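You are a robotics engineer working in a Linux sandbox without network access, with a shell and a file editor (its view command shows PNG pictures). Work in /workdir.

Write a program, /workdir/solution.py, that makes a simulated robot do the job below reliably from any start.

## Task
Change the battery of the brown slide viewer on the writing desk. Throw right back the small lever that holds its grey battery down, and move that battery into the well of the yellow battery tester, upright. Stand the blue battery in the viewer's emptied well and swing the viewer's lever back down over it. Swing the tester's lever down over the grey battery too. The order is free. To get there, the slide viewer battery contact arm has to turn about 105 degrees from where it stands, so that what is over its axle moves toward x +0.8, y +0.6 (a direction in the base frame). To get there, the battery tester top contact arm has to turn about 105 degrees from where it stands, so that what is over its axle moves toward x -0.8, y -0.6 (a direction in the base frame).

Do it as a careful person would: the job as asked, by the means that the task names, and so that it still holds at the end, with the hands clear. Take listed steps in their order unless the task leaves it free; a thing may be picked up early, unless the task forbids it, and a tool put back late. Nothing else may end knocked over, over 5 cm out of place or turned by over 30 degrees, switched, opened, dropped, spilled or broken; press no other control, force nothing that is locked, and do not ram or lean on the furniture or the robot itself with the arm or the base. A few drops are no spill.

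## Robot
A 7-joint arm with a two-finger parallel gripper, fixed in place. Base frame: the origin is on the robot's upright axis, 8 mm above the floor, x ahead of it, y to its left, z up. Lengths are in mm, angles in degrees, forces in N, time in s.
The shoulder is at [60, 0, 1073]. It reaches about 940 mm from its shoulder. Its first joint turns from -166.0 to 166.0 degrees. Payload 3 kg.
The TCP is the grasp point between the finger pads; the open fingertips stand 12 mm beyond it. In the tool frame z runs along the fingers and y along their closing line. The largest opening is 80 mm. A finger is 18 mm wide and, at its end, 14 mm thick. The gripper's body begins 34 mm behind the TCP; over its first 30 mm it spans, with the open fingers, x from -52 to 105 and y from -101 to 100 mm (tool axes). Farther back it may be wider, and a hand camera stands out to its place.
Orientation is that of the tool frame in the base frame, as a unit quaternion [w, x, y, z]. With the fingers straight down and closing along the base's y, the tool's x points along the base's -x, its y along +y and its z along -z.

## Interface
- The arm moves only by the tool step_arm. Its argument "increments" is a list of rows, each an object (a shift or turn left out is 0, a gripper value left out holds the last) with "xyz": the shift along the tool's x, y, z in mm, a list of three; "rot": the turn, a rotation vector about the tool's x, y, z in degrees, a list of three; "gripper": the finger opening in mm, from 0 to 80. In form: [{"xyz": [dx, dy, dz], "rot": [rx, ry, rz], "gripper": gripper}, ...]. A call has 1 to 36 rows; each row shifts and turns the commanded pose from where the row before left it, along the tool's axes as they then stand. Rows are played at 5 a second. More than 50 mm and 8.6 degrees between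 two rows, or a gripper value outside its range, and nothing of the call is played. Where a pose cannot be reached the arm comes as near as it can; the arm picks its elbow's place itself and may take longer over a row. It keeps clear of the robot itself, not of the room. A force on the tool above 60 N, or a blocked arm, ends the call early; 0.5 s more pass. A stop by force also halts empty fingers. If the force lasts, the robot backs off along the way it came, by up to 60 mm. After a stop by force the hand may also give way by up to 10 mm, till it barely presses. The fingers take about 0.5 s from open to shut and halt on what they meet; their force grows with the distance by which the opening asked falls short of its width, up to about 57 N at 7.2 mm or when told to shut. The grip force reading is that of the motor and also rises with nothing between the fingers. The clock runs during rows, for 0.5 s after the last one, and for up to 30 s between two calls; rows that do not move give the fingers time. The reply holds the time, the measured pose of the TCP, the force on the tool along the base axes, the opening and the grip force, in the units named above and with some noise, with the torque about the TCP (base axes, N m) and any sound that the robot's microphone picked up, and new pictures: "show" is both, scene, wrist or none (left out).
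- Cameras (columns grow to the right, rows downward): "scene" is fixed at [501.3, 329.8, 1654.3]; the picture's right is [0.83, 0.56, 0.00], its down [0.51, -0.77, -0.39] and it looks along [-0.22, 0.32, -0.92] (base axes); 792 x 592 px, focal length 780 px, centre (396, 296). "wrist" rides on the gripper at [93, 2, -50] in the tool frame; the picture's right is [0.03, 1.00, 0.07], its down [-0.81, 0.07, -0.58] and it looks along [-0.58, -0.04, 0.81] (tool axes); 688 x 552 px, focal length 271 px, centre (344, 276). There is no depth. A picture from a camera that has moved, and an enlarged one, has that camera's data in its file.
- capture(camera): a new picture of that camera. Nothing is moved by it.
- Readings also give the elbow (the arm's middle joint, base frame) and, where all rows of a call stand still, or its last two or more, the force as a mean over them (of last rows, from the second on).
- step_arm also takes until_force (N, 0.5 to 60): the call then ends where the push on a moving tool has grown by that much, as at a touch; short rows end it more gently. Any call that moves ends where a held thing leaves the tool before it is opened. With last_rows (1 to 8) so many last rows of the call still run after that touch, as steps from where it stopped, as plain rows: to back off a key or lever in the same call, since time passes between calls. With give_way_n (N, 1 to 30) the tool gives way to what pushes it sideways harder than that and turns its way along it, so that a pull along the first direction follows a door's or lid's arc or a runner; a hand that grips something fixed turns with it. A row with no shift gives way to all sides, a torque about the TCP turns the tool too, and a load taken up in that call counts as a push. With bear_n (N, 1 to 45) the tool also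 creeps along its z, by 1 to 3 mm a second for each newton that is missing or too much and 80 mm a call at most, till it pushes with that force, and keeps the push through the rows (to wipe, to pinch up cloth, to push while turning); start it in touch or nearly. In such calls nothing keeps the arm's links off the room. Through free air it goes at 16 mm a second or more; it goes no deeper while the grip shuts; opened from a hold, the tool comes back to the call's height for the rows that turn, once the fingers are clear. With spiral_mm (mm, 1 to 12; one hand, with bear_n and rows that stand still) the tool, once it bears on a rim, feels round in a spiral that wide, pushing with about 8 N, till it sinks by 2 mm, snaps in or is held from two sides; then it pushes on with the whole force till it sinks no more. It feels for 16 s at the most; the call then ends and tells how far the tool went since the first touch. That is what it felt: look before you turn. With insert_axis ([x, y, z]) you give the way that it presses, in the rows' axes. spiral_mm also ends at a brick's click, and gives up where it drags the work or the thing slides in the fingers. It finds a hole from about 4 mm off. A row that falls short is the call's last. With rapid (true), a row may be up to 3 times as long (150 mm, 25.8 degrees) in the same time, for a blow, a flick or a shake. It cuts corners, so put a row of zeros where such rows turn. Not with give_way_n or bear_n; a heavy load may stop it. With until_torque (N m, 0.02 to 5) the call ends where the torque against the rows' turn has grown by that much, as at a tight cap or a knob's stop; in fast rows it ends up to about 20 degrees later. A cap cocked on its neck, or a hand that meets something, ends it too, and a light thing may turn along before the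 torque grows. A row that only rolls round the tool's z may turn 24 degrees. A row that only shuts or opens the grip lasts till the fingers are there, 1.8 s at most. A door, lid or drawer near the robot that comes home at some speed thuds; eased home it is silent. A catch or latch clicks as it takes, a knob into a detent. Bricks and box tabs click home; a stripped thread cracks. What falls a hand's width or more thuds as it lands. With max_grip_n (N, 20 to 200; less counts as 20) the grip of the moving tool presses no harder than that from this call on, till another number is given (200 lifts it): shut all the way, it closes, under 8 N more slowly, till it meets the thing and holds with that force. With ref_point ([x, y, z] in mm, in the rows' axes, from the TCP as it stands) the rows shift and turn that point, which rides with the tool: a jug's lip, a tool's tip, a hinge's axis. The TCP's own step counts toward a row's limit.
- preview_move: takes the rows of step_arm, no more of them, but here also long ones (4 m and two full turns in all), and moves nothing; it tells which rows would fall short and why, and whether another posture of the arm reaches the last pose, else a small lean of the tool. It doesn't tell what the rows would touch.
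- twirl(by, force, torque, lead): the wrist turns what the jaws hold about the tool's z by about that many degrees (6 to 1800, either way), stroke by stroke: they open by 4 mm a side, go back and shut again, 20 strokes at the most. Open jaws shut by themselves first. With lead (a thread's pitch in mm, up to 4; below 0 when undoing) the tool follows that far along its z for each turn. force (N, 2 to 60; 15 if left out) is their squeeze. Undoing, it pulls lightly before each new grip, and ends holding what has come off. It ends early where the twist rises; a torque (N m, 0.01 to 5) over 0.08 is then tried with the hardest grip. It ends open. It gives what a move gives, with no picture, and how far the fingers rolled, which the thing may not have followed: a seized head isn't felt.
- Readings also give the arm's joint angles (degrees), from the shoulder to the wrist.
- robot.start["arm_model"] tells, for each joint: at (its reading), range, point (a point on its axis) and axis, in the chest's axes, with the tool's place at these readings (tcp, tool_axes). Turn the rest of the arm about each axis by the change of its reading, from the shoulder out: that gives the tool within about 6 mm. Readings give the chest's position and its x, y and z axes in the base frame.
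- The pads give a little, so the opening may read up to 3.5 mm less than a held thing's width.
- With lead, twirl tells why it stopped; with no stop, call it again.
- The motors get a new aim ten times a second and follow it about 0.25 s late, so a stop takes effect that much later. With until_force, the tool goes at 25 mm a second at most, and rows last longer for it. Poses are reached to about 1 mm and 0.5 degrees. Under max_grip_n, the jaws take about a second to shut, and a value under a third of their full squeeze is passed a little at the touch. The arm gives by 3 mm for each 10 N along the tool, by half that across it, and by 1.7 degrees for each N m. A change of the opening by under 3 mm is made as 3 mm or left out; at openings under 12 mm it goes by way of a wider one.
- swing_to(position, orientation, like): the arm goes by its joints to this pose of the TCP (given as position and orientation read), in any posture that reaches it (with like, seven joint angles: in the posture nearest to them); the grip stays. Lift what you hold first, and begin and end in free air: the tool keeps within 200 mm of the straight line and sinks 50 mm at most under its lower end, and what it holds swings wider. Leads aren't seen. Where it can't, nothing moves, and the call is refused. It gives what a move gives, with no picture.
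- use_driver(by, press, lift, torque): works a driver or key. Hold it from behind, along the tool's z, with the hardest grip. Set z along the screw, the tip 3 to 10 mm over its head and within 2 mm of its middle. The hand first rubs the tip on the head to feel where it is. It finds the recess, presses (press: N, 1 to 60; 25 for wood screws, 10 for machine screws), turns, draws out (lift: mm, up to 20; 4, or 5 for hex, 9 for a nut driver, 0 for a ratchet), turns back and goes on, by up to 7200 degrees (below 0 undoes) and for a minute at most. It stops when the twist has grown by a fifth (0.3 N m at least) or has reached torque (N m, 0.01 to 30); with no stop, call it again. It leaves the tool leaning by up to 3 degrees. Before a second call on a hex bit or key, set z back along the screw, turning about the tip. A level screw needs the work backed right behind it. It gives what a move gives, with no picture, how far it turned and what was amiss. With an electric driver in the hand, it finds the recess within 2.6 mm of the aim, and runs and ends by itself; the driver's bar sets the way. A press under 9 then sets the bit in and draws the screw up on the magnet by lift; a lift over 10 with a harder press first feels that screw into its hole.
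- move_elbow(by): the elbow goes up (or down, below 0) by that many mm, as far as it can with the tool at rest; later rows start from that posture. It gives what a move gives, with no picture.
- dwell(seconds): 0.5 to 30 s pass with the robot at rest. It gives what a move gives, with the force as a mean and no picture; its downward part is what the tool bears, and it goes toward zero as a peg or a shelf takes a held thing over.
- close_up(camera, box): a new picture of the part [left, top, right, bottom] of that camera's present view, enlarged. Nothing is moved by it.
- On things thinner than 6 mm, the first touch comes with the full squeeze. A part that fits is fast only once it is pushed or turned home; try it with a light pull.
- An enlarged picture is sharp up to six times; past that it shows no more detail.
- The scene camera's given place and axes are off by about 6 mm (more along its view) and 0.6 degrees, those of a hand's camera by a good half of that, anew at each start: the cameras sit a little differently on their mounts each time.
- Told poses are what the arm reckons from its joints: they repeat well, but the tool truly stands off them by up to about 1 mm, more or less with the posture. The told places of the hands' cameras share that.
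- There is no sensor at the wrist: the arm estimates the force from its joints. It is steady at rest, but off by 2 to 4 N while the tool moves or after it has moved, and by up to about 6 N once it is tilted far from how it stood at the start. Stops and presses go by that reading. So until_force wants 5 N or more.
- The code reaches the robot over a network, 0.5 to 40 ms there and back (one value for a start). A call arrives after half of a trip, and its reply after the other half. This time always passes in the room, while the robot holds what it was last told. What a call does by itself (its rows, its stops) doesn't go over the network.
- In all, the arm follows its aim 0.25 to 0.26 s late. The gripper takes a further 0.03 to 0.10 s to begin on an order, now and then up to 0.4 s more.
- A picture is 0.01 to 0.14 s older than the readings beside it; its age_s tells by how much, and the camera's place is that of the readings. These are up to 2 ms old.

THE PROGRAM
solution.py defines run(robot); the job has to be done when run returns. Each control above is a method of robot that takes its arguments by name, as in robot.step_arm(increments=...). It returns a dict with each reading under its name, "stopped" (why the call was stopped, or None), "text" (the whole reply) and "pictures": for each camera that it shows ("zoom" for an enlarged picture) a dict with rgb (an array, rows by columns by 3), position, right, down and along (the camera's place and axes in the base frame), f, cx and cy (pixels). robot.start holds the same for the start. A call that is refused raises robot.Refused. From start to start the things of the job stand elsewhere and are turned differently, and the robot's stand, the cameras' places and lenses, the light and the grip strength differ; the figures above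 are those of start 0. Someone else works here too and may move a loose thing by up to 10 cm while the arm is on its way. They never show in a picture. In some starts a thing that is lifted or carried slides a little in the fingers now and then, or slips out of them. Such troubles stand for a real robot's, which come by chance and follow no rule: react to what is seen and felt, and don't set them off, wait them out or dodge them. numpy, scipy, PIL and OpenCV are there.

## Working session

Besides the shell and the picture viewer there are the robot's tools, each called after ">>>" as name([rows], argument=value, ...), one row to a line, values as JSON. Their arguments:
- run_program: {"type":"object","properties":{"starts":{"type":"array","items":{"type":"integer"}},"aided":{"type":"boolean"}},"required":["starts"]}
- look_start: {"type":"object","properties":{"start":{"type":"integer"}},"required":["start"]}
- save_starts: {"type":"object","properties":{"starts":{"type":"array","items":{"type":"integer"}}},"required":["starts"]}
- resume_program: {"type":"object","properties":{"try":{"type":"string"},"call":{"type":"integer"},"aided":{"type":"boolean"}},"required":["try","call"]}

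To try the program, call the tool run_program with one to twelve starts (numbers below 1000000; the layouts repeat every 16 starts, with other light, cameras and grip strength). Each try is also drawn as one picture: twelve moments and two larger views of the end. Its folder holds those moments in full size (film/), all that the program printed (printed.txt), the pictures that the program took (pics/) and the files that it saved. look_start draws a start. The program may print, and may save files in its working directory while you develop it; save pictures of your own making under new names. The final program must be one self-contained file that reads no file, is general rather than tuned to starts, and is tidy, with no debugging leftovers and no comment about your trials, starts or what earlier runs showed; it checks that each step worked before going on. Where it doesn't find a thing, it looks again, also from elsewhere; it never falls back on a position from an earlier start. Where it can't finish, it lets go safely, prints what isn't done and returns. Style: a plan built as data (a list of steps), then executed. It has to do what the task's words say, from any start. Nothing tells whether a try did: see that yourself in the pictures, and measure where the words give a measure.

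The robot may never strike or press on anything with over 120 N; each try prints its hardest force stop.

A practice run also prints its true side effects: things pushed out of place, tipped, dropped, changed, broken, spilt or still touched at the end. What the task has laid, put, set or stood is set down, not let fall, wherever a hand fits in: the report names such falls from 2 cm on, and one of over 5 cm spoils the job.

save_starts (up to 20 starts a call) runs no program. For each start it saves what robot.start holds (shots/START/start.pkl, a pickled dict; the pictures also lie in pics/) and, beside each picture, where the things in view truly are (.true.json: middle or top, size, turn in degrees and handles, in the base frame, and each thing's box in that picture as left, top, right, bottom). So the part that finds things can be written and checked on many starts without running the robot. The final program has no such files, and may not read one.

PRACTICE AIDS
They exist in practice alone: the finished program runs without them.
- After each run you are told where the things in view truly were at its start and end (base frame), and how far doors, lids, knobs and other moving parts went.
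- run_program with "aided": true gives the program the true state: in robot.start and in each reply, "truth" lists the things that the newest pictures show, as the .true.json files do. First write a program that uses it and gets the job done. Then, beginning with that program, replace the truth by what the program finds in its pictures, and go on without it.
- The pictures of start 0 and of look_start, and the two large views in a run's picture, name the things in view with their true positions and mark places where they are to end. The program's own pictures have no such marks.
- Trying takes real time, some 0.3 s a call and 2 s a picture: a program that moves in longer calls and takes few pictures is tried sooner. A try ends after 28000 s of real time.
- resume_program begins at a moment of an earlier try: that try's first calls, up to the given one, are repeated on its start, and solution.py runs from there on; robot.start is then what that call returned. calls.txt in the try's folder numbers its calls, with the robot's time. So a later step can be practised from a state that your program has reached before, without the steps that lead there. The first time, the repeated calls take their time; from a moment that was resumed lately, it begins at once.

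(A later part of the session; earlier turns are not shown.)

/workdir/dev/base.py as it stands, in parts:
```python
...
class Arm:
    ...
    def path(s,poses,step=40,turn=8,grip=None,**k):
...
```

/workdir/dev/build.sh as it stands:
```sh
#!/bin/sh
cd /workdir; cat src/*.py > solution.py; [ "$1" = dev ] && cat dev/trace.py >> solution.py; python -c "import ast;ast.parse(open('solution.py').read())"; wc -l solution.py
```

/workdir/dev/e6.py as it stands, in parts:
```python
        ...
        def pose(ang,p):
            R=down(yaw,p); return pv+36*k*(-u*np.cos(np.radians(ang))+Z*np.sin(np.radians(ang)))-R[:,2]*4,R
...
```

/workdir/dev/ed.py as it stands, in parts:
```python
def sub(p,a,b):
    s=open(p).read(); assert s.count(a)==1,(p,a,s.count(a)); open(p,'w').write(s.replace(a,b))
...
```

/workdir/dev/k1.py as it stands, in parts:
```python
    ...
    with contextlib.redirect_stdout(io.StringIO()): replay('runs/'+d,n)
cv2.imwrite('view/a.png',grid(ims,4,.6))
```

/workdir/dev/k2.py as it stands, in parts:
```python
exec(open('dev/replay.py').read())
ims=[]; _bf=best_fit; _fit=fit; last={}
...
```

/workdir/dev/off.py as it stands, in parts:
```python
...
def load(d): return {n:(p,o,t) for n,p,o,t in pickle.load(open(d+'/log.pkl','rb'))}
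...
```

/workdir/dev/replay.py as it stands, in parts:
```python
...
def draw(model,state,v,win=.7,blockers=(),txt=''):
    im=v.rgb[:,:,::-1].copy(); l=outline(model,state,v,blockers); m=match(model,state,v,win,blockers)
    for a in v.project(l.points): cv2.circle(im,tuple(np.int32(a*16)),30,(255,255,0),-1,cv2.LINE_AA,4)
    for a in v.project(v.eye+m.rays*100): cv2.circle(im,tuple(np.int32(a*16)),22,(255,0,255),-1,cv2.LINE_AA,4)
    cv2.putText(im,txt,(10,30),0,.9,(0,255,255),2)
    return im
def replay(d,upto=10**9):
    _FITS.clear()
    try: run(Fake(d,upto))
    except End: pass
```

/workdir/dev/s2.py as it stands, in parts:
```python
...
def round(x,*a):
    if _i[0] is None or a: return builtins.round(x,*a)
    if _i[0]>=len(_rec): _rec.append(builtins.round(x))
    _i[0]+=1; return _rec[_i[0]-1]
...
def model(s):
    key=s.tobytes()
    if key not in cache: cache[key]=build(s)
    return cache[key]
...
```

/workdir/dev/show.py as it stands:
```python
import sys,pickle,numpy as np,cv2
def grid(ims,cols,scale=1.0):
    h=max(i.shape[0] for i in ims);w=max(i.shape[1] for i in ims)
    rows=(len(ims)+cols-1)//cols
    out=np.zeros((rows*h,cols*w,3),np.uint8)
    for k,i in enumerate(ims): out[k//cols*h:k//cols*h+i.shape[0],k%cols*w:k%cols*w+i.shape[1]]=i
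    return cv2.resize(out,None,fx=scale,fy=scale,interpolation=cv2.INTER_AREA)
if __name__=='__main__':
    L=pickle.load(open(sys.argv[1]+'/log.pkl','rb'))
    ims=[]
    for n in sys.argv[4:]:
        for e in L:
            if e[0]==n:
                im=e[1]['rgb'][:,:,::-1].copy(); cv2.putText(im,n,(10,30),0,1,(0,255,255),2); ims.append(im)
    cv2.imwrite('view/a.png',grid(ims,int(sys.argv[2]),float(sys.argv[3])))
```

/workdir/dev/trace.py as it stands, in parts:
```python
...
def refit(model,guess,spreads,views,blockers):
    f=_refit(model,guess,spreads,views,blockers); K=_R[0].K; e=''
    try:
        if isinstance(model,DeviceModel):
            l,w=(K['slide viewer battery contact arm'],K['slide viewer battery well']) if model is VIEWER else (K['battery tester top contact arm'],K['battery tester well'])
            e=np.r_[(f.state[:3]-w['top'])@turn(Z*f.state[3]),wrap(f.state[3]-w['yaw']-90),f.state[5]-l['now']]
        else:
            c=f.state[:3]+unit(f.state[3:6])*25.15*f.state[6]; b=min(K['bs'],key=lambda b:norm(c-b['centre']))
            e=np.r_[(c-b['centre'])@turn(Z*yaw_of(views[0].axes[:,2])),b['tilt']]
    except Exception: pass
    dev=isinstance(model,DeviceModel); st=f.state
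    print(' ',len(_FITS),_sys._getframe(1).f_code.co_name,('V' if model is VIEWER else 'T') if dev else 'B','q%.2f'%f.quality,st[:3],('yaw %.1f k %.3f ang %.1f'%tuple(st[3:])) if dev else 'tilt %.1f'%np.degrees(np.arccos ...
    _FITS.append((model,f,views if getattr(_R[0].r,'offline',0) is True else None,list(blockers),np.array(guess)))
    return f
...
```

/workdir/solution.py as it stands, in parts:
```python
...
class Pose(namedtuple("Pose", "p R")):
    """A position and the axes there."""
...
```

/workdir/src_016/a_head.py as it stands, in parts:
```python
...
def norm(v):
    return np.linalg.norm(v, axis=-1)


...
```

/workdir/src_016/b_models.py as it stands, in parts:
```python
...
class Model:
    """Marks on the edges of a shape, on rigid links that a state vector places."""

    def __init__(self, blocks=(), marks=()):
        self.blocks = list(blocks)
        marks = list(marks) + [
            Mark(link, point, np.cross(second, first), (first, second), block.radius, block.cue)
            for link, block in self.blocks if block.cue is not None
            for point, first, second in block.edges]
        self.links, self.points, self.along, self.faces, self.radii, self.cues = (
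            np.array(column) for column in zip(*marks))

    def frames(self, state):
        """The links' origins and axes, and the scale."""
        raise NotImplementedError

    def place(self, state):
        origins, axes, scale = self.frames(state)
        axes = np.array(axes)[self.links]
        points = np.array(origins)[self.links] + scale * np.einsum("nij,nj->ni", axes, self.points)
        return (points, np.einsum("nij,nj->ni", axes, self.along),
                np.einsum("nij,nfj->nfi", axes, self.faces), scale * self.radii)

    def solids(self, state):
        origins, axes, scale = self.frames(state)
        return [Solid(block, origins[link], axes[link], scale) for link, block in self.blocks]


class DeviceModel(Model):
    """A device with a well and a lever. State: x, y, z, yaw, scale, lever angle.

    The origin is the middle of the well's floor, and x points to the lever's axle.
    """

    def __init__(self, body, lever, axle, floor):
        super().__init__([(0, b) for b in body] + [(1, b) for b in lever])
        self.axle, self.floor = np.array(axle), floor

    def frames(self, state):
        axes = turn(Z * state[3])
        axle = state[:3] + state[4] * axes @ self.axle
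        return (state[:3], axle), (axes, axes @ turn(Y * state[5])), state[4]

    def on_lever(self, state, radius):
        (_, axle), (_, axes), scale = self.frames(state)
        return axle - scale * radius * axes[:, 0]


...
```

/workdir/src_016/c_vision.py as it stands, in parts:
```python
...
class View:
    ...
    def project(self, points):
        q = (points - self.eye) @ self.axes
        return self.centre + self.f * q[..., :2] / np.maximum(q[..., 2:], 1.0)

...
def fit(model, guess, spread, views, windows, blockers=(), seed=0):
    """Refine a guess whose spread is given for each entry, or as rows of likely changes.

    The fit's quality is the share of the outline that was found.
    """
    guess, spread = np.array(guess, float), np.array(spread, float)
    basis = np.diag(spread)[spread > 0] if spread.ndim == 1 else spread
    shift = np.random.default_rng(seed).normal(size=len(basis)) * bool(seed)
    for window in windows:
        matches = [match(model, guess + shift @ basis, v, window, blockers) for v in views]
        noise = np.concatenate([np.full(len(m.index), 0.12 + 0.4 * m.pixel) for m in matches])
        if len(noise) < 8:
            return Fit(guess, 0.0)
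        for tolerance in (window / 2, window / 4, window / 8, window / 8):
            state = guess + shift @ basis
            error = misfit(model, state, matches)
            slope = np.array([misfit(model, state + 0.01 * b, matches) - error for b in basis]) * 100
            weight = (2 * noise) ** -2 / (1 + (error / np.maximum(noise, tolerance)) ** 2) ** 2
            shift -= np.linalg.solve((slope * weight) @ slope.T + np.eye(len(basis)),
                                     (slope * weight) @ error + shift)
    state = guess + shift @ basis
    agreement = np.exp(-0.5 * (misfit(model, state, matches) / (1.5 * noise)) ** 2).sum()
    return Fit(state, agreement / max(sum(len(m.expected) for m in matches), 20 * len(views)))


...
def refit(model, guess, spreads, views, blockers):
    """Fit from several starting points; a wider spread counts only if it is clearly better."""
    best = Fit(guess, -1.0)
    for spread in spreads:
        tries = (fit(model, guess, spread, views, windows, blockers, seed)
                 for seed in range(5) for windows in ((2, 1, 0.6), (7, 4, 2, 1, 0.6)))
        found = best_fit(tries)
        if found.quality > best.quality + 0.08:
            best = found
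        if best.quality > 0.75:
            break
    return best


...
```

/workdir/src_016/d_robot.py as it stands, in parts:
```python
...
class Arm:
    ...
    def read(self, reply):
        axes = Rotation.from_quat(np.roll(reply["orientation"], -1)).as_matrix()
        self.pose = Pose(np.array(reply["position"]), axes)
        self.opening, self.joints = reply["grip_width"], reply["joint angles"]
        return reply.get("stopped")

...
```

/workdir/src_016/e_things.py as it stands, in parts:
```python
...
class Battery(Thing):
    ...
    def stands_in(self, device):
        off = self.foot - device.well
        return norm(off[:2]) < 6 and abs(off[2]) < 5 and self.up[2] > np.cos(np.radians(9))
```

```bash
cd /workdir && sed -i "s/_sys._getframe(1).f_code.co_name/_sys._getframe(1).f_code.co_name.replace('<genexpr>','confirm')/" dev/trace.py && cat > dev/k3.py <<'EOF'
exec(open('dev/replay.py').read())
with contextlib.redirect_stdout(io.StringIO()): replay('runs/016_start31',276)
m,f,views,bl,g=_FITS[61]
f1=_refit(m,g,Battery.STEREO[:1],views,bl); print(f,f1,_R[0].K['bs'][0]['centre'],_R[0].K['bs'][-1]['centre'])
ims=[]
for F in (f,f1):
    for v in views:
        im=draw(m,F.state,v,blockers=bl); x,y=v.project(F.state[:3]+30*Z).astype(int); ims.append(cv2.resize(im[max(y-70,0):y+70,x-70:x+70],None,fx=2.5,fy=2.5,interpolation=cv2.INTER_CUBIC))
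cv2.imwrite('view/a.png',grid(ims,4))
EOF
python dev/k3.py
```

```text
Fit(state=array([504.6, 558.2, 851.3,   0.1,   0. ,   1. ,   1. ]), quality=np.float64(0.8129700342917345)) Fit(state=array([510.1, 560.1, 850.9,   0. ,   0. ,   1. ,   1. ]), quality=np.float64(0.665338070614708)) [587.0, 427.0, 829.0] [510.0, 560.0, 877.0]
```

View /workdir/view/a.png

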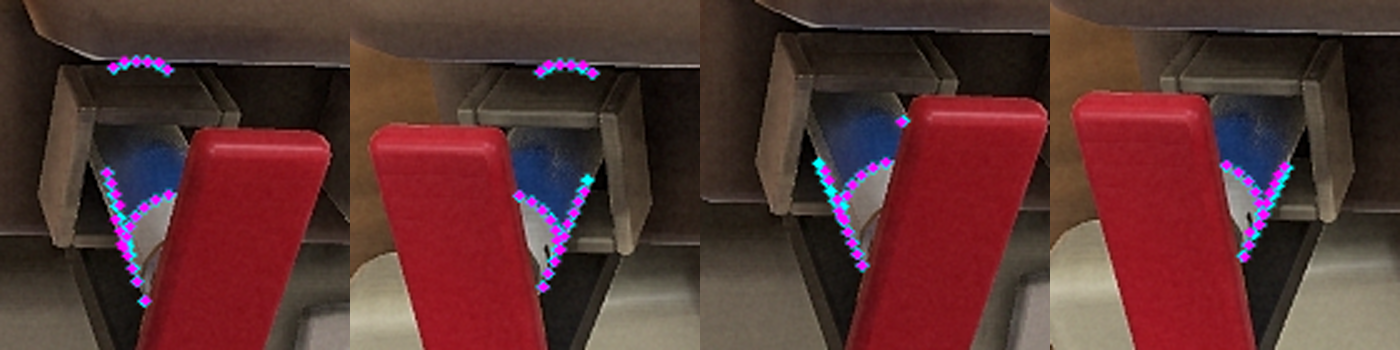

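```bash
cd /workdir && python - <<'EOF'
import sys; sys.path.insert(0,'/workdir/dev')
from ed import *
sub('src/c_vision.py','20 * len(views)))','20))')
sub('src/c_vision.py','best.quality + 0.08:','best.quality + model.DOUBT:')
sub('src/b_models.py','''    The origin is the middle of the well's floor, and x points to the lever's axle.
    """
''','''    The origin is the middle of the well's floor, and x points to the lever's axle.
    """

    DOUBT = 0.08
''')
sub('src/b_models.py','''that a state vector places."""
''','''that a state vector places."""

    DOUBT = 0.2     # by how much a less likely state has to fit better
''')
sub('src/e_things.py','''        off = self.foot - device.well
        return norm(off[:2]) < 6 and abs(off[2]) < 5 and self.up[2] > np.cos(np.radians(9))''','''        off = self.foot - device.well + 15 * (self.up - Z)      # at the well's mouth
        return norm(off[:2]) < 6.5 and abs(off[2]) < 5 and self.up[2] > np.cos(np.radians(10))''')
EOF
grep -n "def travel" -B12 -A16 src/f_place.py | head -60; python - <<'EOF'
import json,glob,numpy as np
for d in sorted(glob.glob('/workdir/shots/*'),key=lambda d:int(d.split('/')[-1]))[:2]:
    for f in glob.glob(d+'/**/*scene*.true.json',recursive=True):
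        T=json.load(open(f)); T=T['things'] if isinstance(T,dict) else T
        print(d,[(t['name'],[round(x) for x in t.get('size',[])]) for t in T])
EOF
```

```text
54-                   for part in self.hand(pose) + finger_solids(pose, opening) for by in (0, 30))
55-
56-    def aloft(self, pose):
57-        """The pose, raised until the hand and its load pass over the viewer's open lever."""
58-        lowest = min(pose.p[2] - (62 if self.held else 12), pose.carry(self.camera.mount).p[2] - 20)
59-        return pose.raised(max(self.desk + 180 * self.scale + 13 - lowest, 0))
60-
61-    def rise(self):
62-        above = self.aloft(self.arm.aim)
63-        if above.p[2] > self.arm.aim.p[2] + 5:
64-            self.arm.go(above, step=25)
65-
66:    def travel(self, pose, opening=None):
67-        """Go over to above the pose."""
68-        self.rise()
69-        start, end = self.arm.aim, self.aloft(pose)
70-        path = [end]
71-        twists = self.arm.twist(start), self.arm.twist(end)
72-        if np.ptp(twists) > 100:
73-            halfway = (start.p + end.p) / 2
74-            yaw = self.arm.bearing(halfway) + self.arm.middle_twist + np.mean(twists)
75-            path.insert(0, Pose(halfway, tool_axes(yaw, 10)))
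76-        self.arm.go(*path, step=30 if self.held else 45, opening=opening)
77-        self.arm.lift_elbow()
78-
79-    def look(self, points=None):
80-        view = self.camera.look(points)
81-        view.blockers = finger_solids(self.arm.pose, self.arm.opening) + [Solid(PALM, *self.arm.pose)]
82-        if self.held:
/workdir/shots/0 [('slide viewer battery contact arm', []), ('battery', [14, 13, 48]), ('battery tester well', [18, 18]), ('television stand', [707, 400, 576]), ('battery tester top contact arm', []), ('battery', [14, 13, 48]), ('slide viewer battery well', [18, 18]), ('battery tester test button', []), ('battery tester', [77, 104, 76])]
/workdir/shots/1 [('slide viewer battery contact arm', []), ('battery', [13, 13, 47]), ('battery tester well', [18, 18]), ('battery tester top contact arm', []), ('battery', [13, 13, 47]), ('slide viewer battery well', [18, 18])]
```

```bash
cd /workdir && cat > dev/mkhook.py <<'EOF'
import pickle,glob,sys,json
S=json.loads(sys.argv[1]); M={}
for s,sc in S.items():
    o=pickle.load(open(sorted(glob.glob(f'runs/*_start{s}/rec.pkl'))[0],'rb'))[0][2]
    M[str([round(float(x)) for x in o['pictures']['scene']['position']])]=sc
print('''
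# ---- dev fault injection
_SC=%r
_run2=run
def run(robot):
    sc=_SC[str([round(float(x)) for x in robot.start['pictures']['scene']['position']])]; print('SCENARIO',sc); st={'rows':0,'done':False}
    class W:
        start=robot.start; Refused=robot.Refused; offline=False
        def __getattr__(s,n): return getattr(robot,n)
        def step_arm(s,increments,**k):
            place=_R[-1]
            if sc[0]=='drop' and not st['done'] and len(_R)>1 and place.held is getattr(place,sc[1]):
                i=sc[2]-st['rows']; st['rows']+=len(increments)
                if i<len(increments):
                    increments=[dict(r) for r in increments]+[{'xyz':[0,0,0]} for _ in range(max(0,i+6-len(increments)))]
                    increments[i]['gripper']=24; increments[i+4]['gripper']=0; st['done']=True; print('Trying FAULT drop')
            return robot.step_arm(increments=increments,**k)
    if sc[0]=='move':
        g=globals()[sc[1]]
        def f(place,*a):
            if not st['done'] and getattr(place,sc[2]) in a[:2]:
                t=getattr(place,sc[2]); t.state=t.state.copy(); t.state[:2]+=sc[3:5]; st['done']=True; print('Trying FAULT move')
                if isinstance(t,Device): t.state[3]+=sc[5]
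                if sc[1]=='take': a=(a[0],a[1]._replace(pose=Pose(a[1].pose.p+(*sc[3:5],0),a[1].pose.R)))
            return g(place,*a)
        globals()[sc[1]]=f
    _run2(W())
'''%M)
EOF
sh dev/build.sh dev && python dev/mkhook.py '{"16":["drop","grey",3],"19":["drop","grey",7],"20":["drop","grey",9],"22":["drop","grey",11],"23":["drop","grey",13],"24":["drop","blue",6],"25":["drop","blue",9],"26":["drop","blue",13],"21":["drop","blue",16],"28":["move","take","blue",-50,45],"29":["move","seat","tester",-60,-50,15],"30":["move","plan_stroke","viewer",-25,10,-8]}' >> solution.py && python -c "import ast;ast.parse(open('solution.py').read())" && rm -rf src_017 && cp -r src src_017
```

```text
1446 solution.py
```

>>> run_program(starts=[16,19,20,22,23,24,25,26,21,28,29,30], aided=true)

```text
start 16: the program ran to its end; ended at 334 s after 305 calls; force stops 0; side effects: none; picture: runs/017_start16/film.png
truly, at the start (base frame, mm): slide viewer battery contact arm middle [472.0, 648.0, 846.0], turned to 2.3 degrees (shut 0.0, open 110.0); battery middle [473.0, 649.0, 817.0], turned -55.0 degrees; battery tester well top [549.0, 535.0, 748.0], turned -53.0 degrees; television stand middle [-191.0, 1646.0, 280.0], turned -48.0 degrees; battery tester top contact arm middle [571.0, 551.0, 819.0], turned to 110.0 degrees (shut 0.0, open 110.0); battery middle [225.0, 739.0, 745.0], turned -47.0 degrees; slide viewer battery well top [473.0, 649.0, 793.0], turned -55.0 degrees; slide viewer light button middle [387.0, 636.0, 829.0], slid to -0.0 (shut 0.0, open 3.0)
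truly, at the end (base frame, mm): slide viewer battery contact arm middle [480.0, 649.0, 846.0], turned to 1.8 degrees (shut 0.0, open 110.0); battery middle [550.0, 534.0, 772.0], turned -53.0 degrees; battery tester well top [552.0, 534.0, 748.0], turned -53.0 degrees; television stand middle [-191.0, 1646.0, 280.0], turned -48.0 degrees; battery tester top contact arm middle [551.0, 533.0, 800.0], turned to 1.9 degrees (shut 0.0, open 110.0); battery middle [479.0, 649.0, 817.0], turned -86.0 degrees; slide viewer battery well top [481.0, 650.0, 793.0], turned -57.0 degrees; slide viewer light button middle [394.0, 639.0, 829.0], slid to -0.0 (shut 0.0, open 3.0)
truly, parts that move: slide viewer battery contact arm turns from 0 (shut) to 110 (open) degrees: 2.3 at the start, 0.8 to 110 on the way, 1.8 at the end; battery tester top contact arm turns from 0 (shut) to 110 (open) degrees: 110 at the start, 0.8 to 110 on the way, 1.9 at the end; slide viewer light button slides from 0 (shut) to 3 (open) mm: -0 at the start, -0 to -0 on the way, -0 at the end; battery tester test button slides from 0 (shut) to 3 (open) mm: -0 at the start, -0 to -0 on the way, -0 at the end; adding machine plus button slides from 0 (shut) to 3 (open) mm: -0 at the start, -0 to -0 on the way, -0 at the end; answering machine play button slides from 0 (shut) to 3 (open) mm: -0 at the start, -0 to -0 on the way, -0 at the end; adding machine three button slides from 0 (shut) to 3 (open) mm: -0 at the start, -0 to -0 on the way, -0 at the end; adding machine two button slides from 0 (shut) to 3 (open) mm: -0 at the start, -0 to -0 on the way, -0 at the end

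start 19: the program ran to its end; ended at 735 s after 492 calls; force stops 0; side effects: none; picture: runs/017_start19/film.png
truly, at the start (base frame, mm): slide viewer battery contact arm middle [355.0, 622.0, 822.0], turned to 2.0 degrees (shut 0.0, open 110.0); battery middle [355.0, 623.0, 794.0], turned -46.0 degrees; battery tester well top [423.0, 518.0, 727.0], turned -26.0 degrees; battery tester top contact arm middle [434.0, 542.0, 795.0], turned to 110.0 degrees (shut 0.0, open 110.0); battery middle [200.0, 697.0, 724.0], turned -170.0 degrees; slide viewer battery well top [356.0, 623.0, 771.0], turned -46.0 degrees; slide viewer light button middle [275.0, 596.0, 805.0], slid to -0.0 (shut 0.0, open 3.0); battery tester test button middle [396.0, 463.0, 728.0], slid to -0.0 (shut 0.0, open 3.0); battery tester middle [410.0, 492.0, 737.0], turned -26.0 degrees; slide viewer middle [295.0, 616.0, 759.0], turned -46.0 degrees; rubber stamp middle [536.0, 586.0, 737.0], turned -42.0 degrees; adding machine plus button middle [474.0, 671.0, 740.0], slid to -0.0 (shut 0.0, open 3.0); adding machine three button middle [446.0, 696.0, 740.0], slid to -0.0 (shut 0.0, open 3.0); index card middle [587.0, 490.0, 702.0], turned -42.0 degrees; adding machine zero button middle [366.0, 719.0, 740.0], slid to -0.0 (shut 0.0, open 3.0); adding machine two button middle [418.0, 721.0, 740.0], slid to -0.0 (shut 0.0, open 3.0)
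truly, at the end (base frame, mm): slide viewer battery contact arm middle [360.0, 632.0, 821.0], turned to 1.8 degrees (shut 0.0, open 110.0); battery middle [424.0, 524.0, 750.0], turned -43.0 degrees; battery tester well top [422.0, 522.0, 727.0], turned -26.0 degrees; battery tester top contact arm middle [422.0, 521.0, 778.0], turned to 1.9 degrees (shut 0.0, open 110.0); battery middle [360.0, 632.0, 794.0], turned -118.0 degrees; slide viewer battery well top [361.0, 633.0, 771.0], turned -42.0 degrees; slide viewer light button middle [282.0, 601.0, 805.0], slid to -0.0 (shut 0.0, open 3.0); battery tester test button middle [395.0, 467.0, 728.0], slid to -0.0 (shut 0.0, open 3.0); battery tester middle [410.0, 497.0, 737.0], turned -26.0 degrees; slide viewer middle [301.0, 622.0, 759.0], turned -42.0 degrees; rubber stamp middle [536.0, 586.0, 737.0], turned -42.0 degrees; adding machine plus button middle [474.0, 671.0, 740.0], slid to -0.0 (shut 0.0, open 3.0); adding machine three button middle [446.0, 696.0, 740.0], slid to -0.0 (shut 0.0, open 3.0); index card middle [587.0, 490.0, 702.0], turned -42.0 degrees; adding machine zero button middle [366.0, 719.0, 740.0], slid to -0.0 (shut 0.0, open 3.0); adding machine two button middle [418.0, 721.0, 740.0], slid to -0.0 (shut 0.0, open 3.0)
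truly, parts that move: slide viewer battery contact arm turns from 0 (shut) to 110 (open) degrees: 2 at the start, 0.3 to 110 on the way, 1.8 at the end; battery tester top contact arm turns from 0 (shut) to 110 (open) degrees: 110 at the start, 0.4 to 110 on the way, 1.9 at the end; slide viewer light button slides from 0 (shut) to 3 (open) mm: -0 at the start, -0 to -0 on the way, -0 at the end; battery tester test button slides from 0 (shut) to 3 (open) mm: -0 at the start, -0 to -0 on the way, -0 at the end; adding machine plus button slides from 0 (shut) to 3 (open) mm: -0 at the start, -0 to -0 on the way, -0 at the end; adding machine three button slides from 0 (shut) to 3 (open) mm: -0 at the start, -0 to -0 on the way, -0 at the end; adding machine zero button slides from 0 (shut) to 3 (open) mm: -0 at the start, -0 to -0 on the way, -0 at the end; adding machine two button slides from 0 (shut) to 3 (open) mm: -0 at the start, -0 to -0 on the way, -0 at the end

start 20: the program ran to its end; ended at 1739 s after 726 calls; force stops 0; side effects: cell viewer was dropped, not set down; picture: runs/017_start20/film.png
truly, at the start (base frame, mm): slide viewer battery contact arm middle [422.0, 621.0, 828.0], turned to 2.2 degrees (shut 0.0, open 110.0); battery middle [422.0, 622.0, 801.0], turned -36.0 degrees; battery tester well top [495.0, 505.0, 734.0], turned -64.0 degrees; television stand middle [-253.0, 1558.0, 280.0], turned -46.0 degrees; battery tester top contact arm middle [518.0, 516.0, 802.0], turned to 110.0 degrees (shut 0.0, open 110.0); battery middle [221.0, 606.0, 731.0], turned 168.0 degrees; slide viewer battery well top [422.0, 622.0, 777.0], turned -36.0 degrees
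truly, at the end (base frame, mm): slide viewer battery contact arm middle [438.0, 642.0, 846.0], turned to 110.0 degrees (shut 0.0, open 110.0); battery middle [428.0, 621.0, 802.0], turned -38.0 degrees; battery tester well top [495.0, 505.0, 734.0], turned -64.0 degrees; television stand middle [-253.0, 1558.0, 280.0], turned -46.0 degrees; battery tester top contact arm middle [518.0, 516.0, 802.0], turned to 110.0 degrees (shut 0.0, open 110.0); battery middle [221.0, 606.0, 731.0], turned 168.0 degrees; slide viewer battery well top [423.0, 621.0, 777.0], turned -36.0 degrees
truly, parts that move: slide viewer battery contact arm turns from 0 (shut) to 110 (open) degrees: 2.2 at the start, 2 to 110 on the way, 110 at the end; battery tester top contact arm turns from 0 (shut) to 110 (open) degrees: 110 at the start, 110 to 110 on the way, 110 at the end; slide viewer light button slides from 0 (shut) to 3 (open) mm: -0 at the start, -0 to -0 on the way, -0 at the end; battery tester test button slides from 0 (shut) to 3 (open) mm: -0 at the start, -0 to -0 on the way, -0 at the end; adding machine zero button slides from 0 (shut) to 3 (open) mm: -0 at the start, -0 to -0 on the way, -0 at the end; adding machine plus button slides from 0 (shut) to 3 (open) mm: -0 at the start, -0 to -0 on the way, -0 at the end; adding machine three button slides from 0 (shut) to 3 (open) mm: -0 at the start, -0 to -0 on the way, -0 at the end; adding machine two button slides from 0 (shut) to 3 (open) mm: -0 at the start, -0 to -0 on the way, -0 at the end

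start 22: the program ran to its end; ended at 481 s after 403 calls; force stops 0; side effects: none; picture: runs/017_start22/film.png
truly, at the start (base frame, mm): slide viewer battery contact arm middle [442.0, 619.0, 944.0], turned to 2.3 degrees (shut 0.0, open 110.0); battery middle [443.0, 620.0, 913.0], turned -53.0 degrees; battery tester well top [511.0, 489.0, 837.0], turned -60.0 degrees; battery tester top contact arm middle [537.0, 503.0, 915.0], turned to 110.0 degrees (shut 0.0, open 110.0); battery middle [145.0, 665.0, 834.0], turned 3.0 degrees; slide viewer battery well top [443.0, 620.0, 887.0], turned -53.0 degrees; battery tester test button middle [451.0, 454.0, 839.0], slid to -0.0 (shut 0.0, open 3.0); battery tester middle [483.0, 472.0, 849.0], turned -60.0 degrees; slide viewer light button middle [348.0, 602.0, 926.0], slid to -0.0 (shut 0.0, open 3.0); slide viewer middle [374.0, 621.0, 874.0], turned -53.0 degrees
truly, at the end (base frame, mm): slide viewer battery contact arm middle [446.0, 620.0, 944.0], turned to 2.1 degrees (shut 0.0, open 110.0); battery middle [509.0, 487.0, 863.0], turned -142.0 degrees; battery tester well top [511.0, 489.0, 837.0], turned -59.0 degrees; battery tester top contact arm middle [510.0, 488.0, 895.0], turned to 2.0 degrees (shut 0.0, open 110.0); battery middle [446.0, 621.0, 913.0], turned -50.0 degrees; slide viewer battery well top [448.0, 621.0, 887.0], turned -54.0 degrees; battery tester test button middle [451.0, 454.0, 839.0], slid to -0.0 (shut 0.0, open 3.0); battery tester middle [483.0, 473.0, 849.0], turned -59.0 degrees; slide viewer light button middle [353.0, 605.0, 926.0], slid to -0.0 (shut 0.0, open 3.0); slide viewer middle [378.0, 623.0, 874.0], turned -54.0 degrees
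truly, parts that move: slide viewer battery contact arm turns from 0 (shut) to 110 (open) degrees: 2.3 at the start, 0.8 to 110 on the way, 2.1 at the end; battery tester top contact arm turns from 0 (shut) to 110 (open) degrees: 110 at the start, 0.9 to 110 on the way, 2 at the end; battery tester test button slides from 0 (shut) to 3 (open) mm: -0 at the start, -0 to -0 on the way, -0 at the end; slide viewer light button slides from 0 (shut) to 3 (open) mm: -0 at the start, -0 to -0 on the way, -0 at the end; adding machine plus button slides from 0 (shut) to 3 (open) mm: -0 at the start, -0 to -0 on the way, -0 at the end; adding machine three button slides from 0 (shut) to 3 (open) mm: -0 at the start, -0 to -0 on the way, -0 at the end; adding machine zero button slides from 0 (shut) to 3 (open) mm: -0 at the start, -0 to -0 on the way, -0 at the end; writing desk pencil drawer slides from 0 (shut) to 304 (open) mm: 0 at the start, 0 to 0 on the way, 0 at the end

start 23: the program crashed; ended at 0 s after 0 calls; force stops 0; side effects: none; picture: runs/017_start23/film.png
truly, at the start (base frame, mm): slide viewer battery contact arm middle [377.0, 654.0, 891.0], turned to 2.0 degrees (shut 0.0, open 110.0); battery middle [378.0, 655.0, 861.0], turned -36.0 degrees; battery tester well top [466.0, 528.0, 789.0], turned -59.0 degrees; television stand middle [-481.0, 1572.0, 301.0], turned -39.0 degrees; battery tester top contact arm middle [489.0, 542.0, 863.0], turned to 110.0 degrees (shut 0.0, open 110.0); battery middle [168.0, 637.0, 786.0], turned -44.0 degrees; slide viewer battery well top [378.0, 655.0, 836.0], turned -36.0 degrees; slide viewer light button middle [297.0, 613.0, 873.0], slid to -0.0 (shut 0.0, open 3.0); slide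 viewer middle [315.0, 637.0, 824.0], turned -36.0 degrees; battery tester test button middle [409.0, 494.0, 791.0], slid to -0.0 (shut 0.0, open 3.0)
truly, at the end (base frame, mm): slide viewer battery contact arm middle [377.0, 654.0, 891.0], turned to 2.0 degrees (shut 0.0, open 110.0); battery middle [378.0, 655.0, 861.0], turned -36.0 degrees; battery tester well top [466.0, 528.0, 789.0], turned -59.0 degrees; television stand middle [-481.0, 1572.0, 301.0], turned -39.0 degrees; battery tester top contact arm middle [489.0, 542.0, 863.0], turned to 110.0 degrees (shut 0.0, open 110.0); battery middle [168.0, 637.0, 786.0], turned -44.0 degrees; slide viewer battery well top [378.0, 655.0, 836.0], turned -36.0 degrees; slide viewer light button middle [297.0, 613.0, 873.0], slid to -0.0 (shut 0.0, open 3.0); slide viewer middle [315.0, 637.0, 824.0], turned -36.0 degrees; battery tester test button middle [409.0, 494.0, 791.0], slid to -0.0 (shut 0.0, open 3.0)
truly, parts that move: slide viewer battery contact arm turns from 0 (shut) to 110 (open) degrees: 2 at the start, 2 to 2 on the way, 2 at the end; battery tester top contact arm turns from 0 (shut) to 110 (open) degrees: 110 at the start, 110 to 110 on the way, 110 at the end; slide viewer light button slides from 0 (shut) to 3 (open) mm: -0 at the start, -0 to -0 on the way, -0 at the end; battery tester test button slides from 0 (shut) to 3 (open) mm: -0 at the start, -0 to -0 on the way, -0 at the end
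Traceback (most recent call last):
  File "solution.py", line 1452, in run
    sc=_SC[str([round(float(x)) for x in robot.start['pictures']['scene']['position']])]; print('SCENARIO',sc); st={'rows':0,'done':False}
       ~~~^^^^^^^^^^^^^^^^^^^^^^^^^^^^^^^^^^^^^^^^^^^^^^^^^^^^^^^^^^^^^^^^^^^^^^^^^^^^^^
KeyError: '[372, 432, 1681]'

start 24: the program ran to its end; ended at 395 s after 358 calls; force stops 0; side effects: none; picture: runs/017_start24/film.png
truly, at the start (base frame, mm): slide viewer battery contact arm middle [484.0, 631.0, 827.0], turned to 2.3 degrees (shut 0.0, open 110.0); battery middle [485.0, 631.0, 799.0], turned -40.0 degrees; battery tester well top [558.0, 500.0, 732.0], turned -59.0 degrees; television stand middle [-206.0, 1567.0, 278.0], turned -46.0 degrees; battery tester top contact arm middle [580.0, 513.0, 801.0], turned to 110.0 degrees (shut 0.0, open 110.0); battery middle [356.0, 699.0, 729.0], turned 149.0 degrees; slide viewer battery well top [485.0, 632.0, 776.0], turned -40.0 degrees; slide viewer light button middle [407.0, 598.0, 810.0], slid to -0.0 (shut 0.0, open 3.0)
truly, at the end (base frame, mm): slide viewer battery contact arm middle [492.0, 635.0, 827.0], turned to 1.9 degrees (shut 0.0, open 110.0); battery middle [557.0, 499.0, 755.0], turned -73.0 degrees; battery tester well top [559.0, 499.0, 732.0], turned -60.0 degrees; television stand middle [-206.0, 1567.0, 278.0], turned -46.0 degrees; battery tester top contact arm middle [558.0, 499.0, 783.0], turned to 1.5 degrees (shut 0.0, open 110.0); battery middle [491.0, 635.0, 799.0], turned -142.0 degrees; slide viewer battery well top [493.0, 636.0, 776.0], turned -39.0 degrees; slide viewer light button middle [416.0, 600.0, 810.0], slid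 to -0.0 (shut 0.0, open 3.0)
truly, parts that move: slide viewer battery contact arm turns from 0 (shut) to 110 (open) degrees: 2.3 at the start, 1.3 to 110 on the way, 1.9 at the end; battery tester top contact arm turns from 0 (shut) to 110 (open) degrees: 110 at the start, 0.7 to 110 on the way, 1.5 at the end; slide viewer light button slides from 0 (shut) to 3 (open) mm: -0 at the start, -0 to -0 on the way, -0 at the end; battery tester test button slides from 0 (shut) to 3 (open) mm: -0 at the start, -0 to -0 on the way, -0 at the end; adding machine zero button slides from 0 (shut) to 3 (open) mm: -0 at the start, -0 to -0 on the way, -0 at the end; adding machine one button slides from 0 (shut) to 3 (open) mm: -0 at the start, -0 to -0 on the way, -0 at the end; adding machine three button slides from 0 (shut) to 3 (open) mm: -0 at the start, -0 to -0 on the way, -0 at the end; adding machine two button slides from 0 (shut) to 3 (open) mm: -0 at the start, -0 to -0 on the way, -0 at the end

start 25: the program ran to its end; ended at 380 s after 306 calls; force stops 0; side effects: none; picture: runs/017_start25/film.png
truly, at the start (base frame, mm): slide viewer battery contact arm middle [438.0, 589.0, 970.0], turned to 2.4 degrees (shut 0.0, open 110.0); battery middle [439.0, 590.0, 938.0], turned -50.0 degrees; battery tester well top [518.0, 455.0, 860.0], turned -45.0 degrees; battery tester top contact arm middle [539.0, 476.0, 940.0], turned to 110.0 degrees (shut 0.0, open 110.0); battery middle [272.0, 658.0, 857.0], turned -66.0 degrees; slide viewer battery well top [439.0, 590.0, 911.0], turned -50.0 degrees; slide viewer light button middle [344.0, 566.0, 951.0], slid to -0.0 (shut 0.0, open 3.0); slide viewer middle [369.0, 587.0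, 898.0], turned -50.0 degrees; battery tester test button middle [468.0, 405.0, 863.0], slid to -0.0 (shut 0.0, open 3.0); battery tester middle [495.0, 432.0, 873.0], turned -45.0 degrees; adding machine zero button middle [448.0, 692.0, 876.0], slid to -0.0 (shut 0.0, open 3.0); adding machine one button middle [477.0, 723.0, 876.0], slid to -0.0 (shut 0.0, open 3.0); adding machine two button middle [509.0, 693.0, 876.0], slid to -0.0 (shut 0.0, open 3.0); photo slide middle [321.0, 746.0, 832.0], turned -42.0 degrees; adding machine three button middle [540.0, 663.0, 876.0], slid to -0.0 (shut 0.0, open 3.0)
truly, at the end (base frame, mm): slide viewer battery contact arm middle [462.0, 609.0, 991.0], turned to 110.0 degrees (shut 0.0, open 110.0); battery middle [518.0, 455.0, 888.0], turned -66.0 degrees; battery tester well top [518.0, 455.0, 860.0], turned -45.0 degrees; battery tester top contact arm middle [539.0, 476.0, 940.0], turned to 110.0 degrees (shut 0.0, open 110.0); battery middle [314.0, 487.0, 837.0], turned -123.0 degrees; slide viewer battery well top [439.0, 590.0, 911.0], turned -50.0 degrees; slide viewer light button middle [343.0, 566.0, 951.0], slid to -0.0 (shut 0.0, open 3.0); slide viewer middle [368.0, 587.0, 898.0], turned -50.0 degrees; battery tester test button middle [468.0, 405.0, 863.0], slid to -0.0 (shut 0.0, open 3.0); battery tester middle [495.0, 432.0, 873.0], turned -45.0 degrees; adding machine zero button middle [448.0, 692.0, 876.0], slid to -0.0 (shut 0.0, open 3.0); adding machine one button middle [477.0, 723.0, 876.0], slid to -0.0 (shut 0.0, open 3.0); adding machine two button middle [509.0, 693.0, 876.0], slid to -0.0 (shut 0.0, open 3.0); photo slide middle [321.0, 746.0, 832.0], turned -42.0 degrees; adding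 machine three button middle [540.0, 663.0, 876.0], slid to -0.0 (shut 0.0, open 3.0)
truly, parts that move: slide viewer battery contact arm turns from 0 (shut) to 110 (open) degrees: 2.4 at the start, 1.8 to 110 on the way, 110 at the end; battery tester top contact arm turns from 0 (shut) to 110 (open) degrees: 110 at the start, 110 to 110 on the way, 110 at the end; slide viewer light button slides from 0 (shut) to 3 (open) mm: -0 at the start, -0 to -0 on the way, -0 at the end; battery tester test button slides from 0 (shut) to 3 (open) mm: -0 at the start, -0 to -0 on the way, -0 at the end; adding machine zero button slides from 0 (shut) to 3 (open) mm: -0 at the start, -0 to -0 on the way, -0 at the end; adding machine one button slides from 0 (shut) to 3 (open) mm: -0 at the start, -0 to -0 on the way, -0 at the end; adding machine two button slides from 0 (shut) to 3 (open) mm: -0 at the start, -0 to -0 on the way, -0 at the end; adding machine three button slides from 0 (shut) to 3 (open) mm: -0 at the start, -0 to -0 on the way, -0 at the end

start 26: the program ran to its end; ended at 426 s after 352 calls; force stops 0; side effects: none; picture: runs/017_start26/film.png
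truly, at the start (base frame, mm): slide viewer battery contact arm middle [451.0, 666.0, 869.0], turned to 2.2 degrees (shut 0.0, open 110.0); battery middle [452.0, 667.0, 840.0], turned -44.0 degrees; battery tester well top [546.0, 535.0, 770.0], turned -60.0 degrees; television stand middle [-278.0, 1624.0, 296.0], turned -44.0 degrees; battery tester top contact arm middle [569.0, 549.0, 842.0], turned to 110.0 degrees (shut 0.0, open 110.0); battery middle [264.0, 663.0, 767.0], turned 103.0 degrees; slide viewer battery well top [452.0, 667.0, 816.0], turned -44.0 degrees
truly, at the end (base frame, mm): slide viewer battery contact arm middle [473.0, 686.0, 887.0], turned to 110.0 degrees (shut 0.0, open 110.0); battery middle [547.0, 536.0, 795.0], turned -78.0 degrees; battery tester well top [546.0, 535.0, 770.0], turned -60.0 degrees; television stand middle [-278.0, 1624.0, 296.0], turned -44.0 degrees; battery tester top contact arm middle [569.0, 549.0, 842.0], turned to 110.0 degrees (shut 0.0, open 110.0); battery middle [360.0, 614.0, 859.0], turned -55.0 degrees; slide viewer battery well top [454.0, 666.0, 816.0], turned -44.0 degrees
truly, parts that move: slide viewer battery contact arm turns from 0 (shut) to 110 (open) degrees: 2.2 at the start, 1.8 to 110 on the way, 110 at the end; battery tester top contact arm turns from 0 (shut) to 110 (open) degrees: 110 at the start, 110 to 110 on the way, 110 at the end; slide viewer light button slides from 0 (shut) to 3 (open) mm: -0 at the start, -0 to -0 on the way, -0 at the end; battery tester test button slides from 0 (shut) to 3 (open) mm: -0 at the start, -0 to -0 on the way, -0 at the end; adding machine plus button slides from 0 (shut) to 3 (open) mm: -0 at the start, -0 to -0 on the way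, -0 at the end; adding machine three button slides from 0 (shut) to 3 (open) mm: -0 at the start, -0 to -0 on the way, -0 at the end; adding machine zero button slides from 0 (shut) to 3 (open) mm: -0 at the start, -0 to -0 on the way, -0 at the end; adding machine two button slides from 0 (shut) to 3 (open) mm: -0 at the start, -0 to -0 on the way, -0 at the end

start 21: the program ran to its end; ended at 447 s after 370 calls; force stops 0; side effects: none; picture: runs/017_start21/film.png
truly, at the start (base frame, mm): slide viewer battery contact arm middle [359.0, 647.0, 832.0], turned to 2.2 degrees (shut 0.0, open 110.0); battery middle [359.0, 648.0, 805.0], turned -54.0 degrees; battery tester well top [448.0, 552.0, 738.0], turned -51.0 degrees; television stand middle [-353.0, 1577.0, 284.0], turned -44.0 degrees; battery tester top contact arm middle [468.0, 568.0, 806.0], turned to 110.0 degrees (shut 0.0, open 110.0); battery middle [233.0, 727.0, 735.0], turned -80.0 degrees; slide viewer battery well top [360.0, 648.0, 781.0], turned -54.0 degrees
truly, at the end (base frame, mm): slide viewer battery contact arm middle [367.0, 650.0, 832.0], turned to 1.9 degrees (shut 0.0, open 110.0); battery middle [448.0, 555.0, 761.0], turned -66.0 degrees; battery tester well top [450.0, 556.0, 738.0], turned -51.0 degrees; television stand middle [-353.0, 1577.0, 284.0], turned -44.0 degrees; battery tester top contact arm middle [449.0, 555.0, 789.0], turned to 1.9 degrees (shut 0.0, open 110.0); battery middle [367.0, 650.0, 805.0], turned -84.0 degrees; slide viewer battery well top [368.0, 650.0, 781.0], turned -55.0 degrees
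truly, parts that move: slide viewer battery contact arm turns from 0 (shut) to 110 (open) degrees: 2.2 at the start, 0.7 to 110 on the way, 1.9 at the end; battery tester top contact arm turns from 0 (shut) to 110 (open) degrees: 110 at the start, 0.6 to 110 on the way, 1.9 at the end; slide viewer light button slides from 0 (shut) to 3 (open) mm: -0 at the start, -0 to -0 on the way, -0 at the end; battery tester test button slides from 0 (shut) to 3 (open) mm: -0 at the start, -0 to -0 on the way, -0 at the end; adding machine zero button slides from 0 (shut) to 3 (open) mm: -0 at the start, -0 to -0 on the way, -0 at the end; adding machine plus button slides from 0 (shut) to 3 (open) mm: -0 at the start, -0 to -0 on the way, -0 at the end; adding machine three button slides from 0 (shut) to 3 (open) mm: -0 at the start, -0 to -0 on the way, -0 at the end; adding machine two button slides from 0 (shut) to 3 (open) mm: -0 at the start, -0 to -0 on the way, -0 at the end

start 28: the program ran to its end; ended at 365 s after 341 calls; force stops 0; side effects: none; picture: runs/017_start28/film.png
truly, at the start (base frame, mm): slide viewer battery contact arm middle [465.0, 658.0, 838.0], turned to 2.2 degrees (shut 0.0, open 110.0); battery middle [466.0, 659.0, 810.0], turned -49.0 degrees; battery tester well top [540.0, 563.0, 742.0], turned -33.0 degrees; television stand middle [-249.0, 1598.0, 280.0], turned -44.0 degrees; battery tester top contact arm middle [555.0, 584.0, 811.0], turned to 110.0 degrees (shut 0.0, open 110.0); battery middle [263.0, 680.0, 739.0], turned -148.0 degrees; slide viewer battery well top [466.0, 659.0, 786.0], turned -49.0 degrees; slide viewer light button middle [383.0, 636.0, 821.0], slid to -0.0 (shut 0.0,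 open 3.0); battery tester test button middle [506.0, 510.0, 743.0], slid to -0.0 (shut 0.0, open 3.0); slide viewer middle [405.0, 655.0, 775.0], turned -49.0 degrees; battery tester middle [524.0, 538.0, 752.0], turned -33.0 degrees; adding machine zero button middle [480.0, 755.0, 755.0], slid to -0.0 (shut 0.0, open 3.0); rubber stamp middle [645.0, 613.0, 752.0], turned -44.0 degrees; adding machine plus button middle [587.0, 702.0, 755.0], slid to -0.0 (shut 0.0, open 3.0); adding machine three button middle [560.0, 729.0, 755.0], slid to -0.0 (shut 0.0, open 3.0)
truly, at the end (base frame, mm): slide viewer battery contact arm middle [471.0, 662.0, 838.0], turned to 1.8 degrees (shut 0.0, open 110.0); battery middle [539.0, 563.0, 765.0], turned -28.0 degrees; battery tester well top [540.0, 565.0, 742.0], turned -34.0 degrees; television stand middle [-249.0, 1598.0, 280.0], turned -44.0 degrees; battery tester top contact arm middle [540.0, 564.0, 793.0], turned to 1.8 degrees (shut 0.0, open 110.0); battery middle [471.0, 661.0, 810.0], turned -139.0 degrees; slide viewer battery well top [472.0, 663.0, 786.0], turned -50.0 degrees; slide viewer light button middle [389.0, 642.0, 821.0], slid to -0.0 (shut 0.0, open 3.0); battery tester test button middle [506.0, 513.0, 743.0], slid to -0.0 (shut 0.0, open 3.0); slide viewer middle [411.0, 660.0, 775.0], turned -50.0 degrees; battery tester middle [524.0, 541.0, 752.0], turned -34.0 degrees; adding machine zero button middle [480.0, 755.0, 755.0], slid to -0.0 (shut 0.0, open 3.0); rubber stamp middle [645.0, 613.0, 752.0], turned -44.0 degrees; adding machine plus button middle [587.0, 702.0, 755.0], slid to -0.0 (shut 0.0, open 3.0); adding machine three button middle [560.0, 729.0, 755.0], slid to -0.0 (shut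 0.0, open 3.0)
truly, parts that move: slide viewer battery contact arm turns from 0 (shut) to 110 (open) degrees: 2.2 at the start, 0.7 to 110 on the way, 1.8 at the end; battery tester top contact arm turns from 0 (shut) to 110 (open) degrees: 110 at the start, 0.7 to 110 on the way, 1.8 at the end; slide viewer light button slides from 0 (shut) to 3 (open) mm: -0 at the start, -0 to -0 on the way, -0 at the end; battery tester test button slides from 0 (shut) to 3 (open) mm: -0 at the start, -0 to -0 on the way, -0 at the end; adding machine zero button slides from 0 (shut) to 3 (open) mm: -0 at the start, -0 to -0 on the way, -0 at the end; adding machine plus button slides from 0 (shut) to 3 (open) mm: -0 at the start, -0 to -0 on the way, -0 at the end; adding machine three button slides from 0 (shut) to 3 (open) mm: -0 at the start, -0 to -0 on the way, -0 at the end; writing desk pencil drawer slides from 0 (shut) to 272 (open) mm: 0 at the start, 0 to 0 on the way, 0 at the end

start 29: the program ran to its end; ended at 321 s after 299 calls; force stops 0; side effects: none; picture: runs/017_start29/film.png
truly, at the start (base frame, mm): slide viewer battery contact arm middle [442.0, 570.0, 818.0], turned to 1.7 degrees (shut 0.0, open 110.0); battery middle [443.0, 570.0, 791.0], turned -50.0 degrees; battery tester well top [515.0, 449.0, 724.0], turned -66.0 degrees; television stand middle [-195.0, 1548.0, 270.0], turned -49.0 degrees; battery tester top contact arm middle [538.0, 460.0, 792.0], turned to 110.0 degrees (shut 0.0, open 110.0); battery middle [235.0, 593.0, 721.0], turned 114.0 degrees; slide viewer battery well top [443.0, 570.0, 767.0], turned -50.0 degrees; slide viewer light button middle [361.0, 550.0, 802.0], slid to -0.0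 (shut 0.0, open 3.0)
truly, at the end (base frame, mm): slide viewer battery contact arm middle [448.0, 575.0, 818.0], turned to 1.5 degrees (shut 0.0, open 110.0); battery middle [512.0, 450.0, 747.0], turned -65.0 degrees; battery tester well top [513.0, 452.0, 724.0], turned -65.0 degrees; television stand middle [-195.0, 1548.0, 270.0], turned -49.0 degrees; battery tester top contact arm middle [512.0, 451.0, 774.0], turned to 1.6 degrees (shut 0.0, open 110.0); battery middle [447.0, 575.0, 791.0], turned 116.0 degrees; slide viewer battery well top [449.0, 576.0, 767.0], turned -49.0 degrees; slide viewer light button middle [367.0, 555.0, 802.0], slid to -0.0 (shut 0.0, open 3.0)
truly, parts that move: slide viewer battery contact arm turns from 0 (shut) to 110 (open) degrees: 1.7 at the start, 0.4 to 110 on the way, 1.5 at the end; battery tester top contact arm turns from 0 (shut) to 110 (open) degrees: 110 at the start, 0.6 to 110 on the way, 1.6 at the end; slide viewer light button slides from 0 (shut) to 3 (open) mm: -0 at the start, -0 to -0 on the way, -0 at the end; battery tester test button slides from 0 (shut) to 3 (open) mm: -0 at the start, -0 to -0 on the way, -0 at the end; adding machine zero button slides from 0 (shut) to 3 (open) mm: -0 at the start, -0 to -0 on the way, -0 at the end; adding machine three button slides from 0 (shut) to 3 (open) mm: -0 at the start, -0 to -0 on the way, -0 at the end; adding machine two button slides from 0 (shut) to 3 (open) mm: -0 at the start, -0 to -0 on the way, -0 at the end; adding machine plus button slides from 0 (shut) to 3 (open) mm: -0 at the start, -0 to -0 on the way, -0 at the end

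start 30: the program ran to its end; ended at 305 s after 287 calls; force stops 0; side effects: none; picture: runs/017_start30/film.png
truly, at the start (base frame, mm): slide viewer battery contact arm middle [352.0, 653.0, 930.0], turned to 2.3 degrees (shut 0.0, open 110.0); battery middle [353.0, 654.0, 899.0], turned -49.0 degrees; battery tester well top [449.0, 519.0, 823.0], turned -41.0 degrees; television stand middle [-493.0, 1632.0, 315.0], turned -41.0 degrees; battery tester top contact arm middle [468.0, 541.0, 900.0], turned to 110.0 degrees (shut 0.0, open 110.0); battery middle [160.0, 787.0, 821.0], turned 168.0 degrees; slide viewer battery well top [353.0, 654.0, 872.0], turned -49.0 degrees
truly, at the end (base frame, mm): slide viewer battery contact arm middle [355.0, 654.0, 929.0], turned to 2.1 degrees (shut 0.0, open 110.0); battery middle [453.0, 520.0, 850.0], turned -40.0 degrees; battery tester well top [451.0, 521.0, 823.0], turned -41.0 degrees; television stand middle [-493.0, 1632.0, 315.0], turned -41.0 degrees; battery tester top contact arm middle [450.0, 520.0, 880.0], turned to 1.9 degrees (shut 0.0, open 110.0); battery middle [355.0, 654.0, 899.0], turned 120.0 degrees; slide viewer battery well top [356.0, 655.0, 872.0], turned -50.0 degrees
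truly, parts that move: slide viewer battery contact arm turns from 0 (shut) to 110 (open) degrees: 2.3 at the start, 0.7 to 110 on the way, 2.1 at the end; battery tester top contact arm turns from 0 (shut) to 110 (open) degrees: 110 at the start, 0.5 to 110 on the way, 1.9 at the end; slide viewer light button slides from 0 (shut) to 3 (open) mm: -0 at the start, -0 to -0 on the way, -0 at the end; battery tester test button slides from 0 (shut) to 3 (open) mm: -0 at the start, -0 to -0 on the way, -0 at the end; adding machine zero button slides from 0 (shut) to 3 (open) mm: -0 at the start, -0 to -0 on the way, -0 at the end; adding machine one button slides from 0 (shut) to 3 (open) mm: -0 at the start, -0 to -0 on the way, -0 at the end; adding machine two button slides from 0 (shut) to 3 (open) mm: -0 at the start, -0 to -0 on the way, -0 at the end; adding machine plus button slides from 0 (shut) to 3 (open) mm: -0 at the start, -0 to -0 on the way, -0 at the end
```

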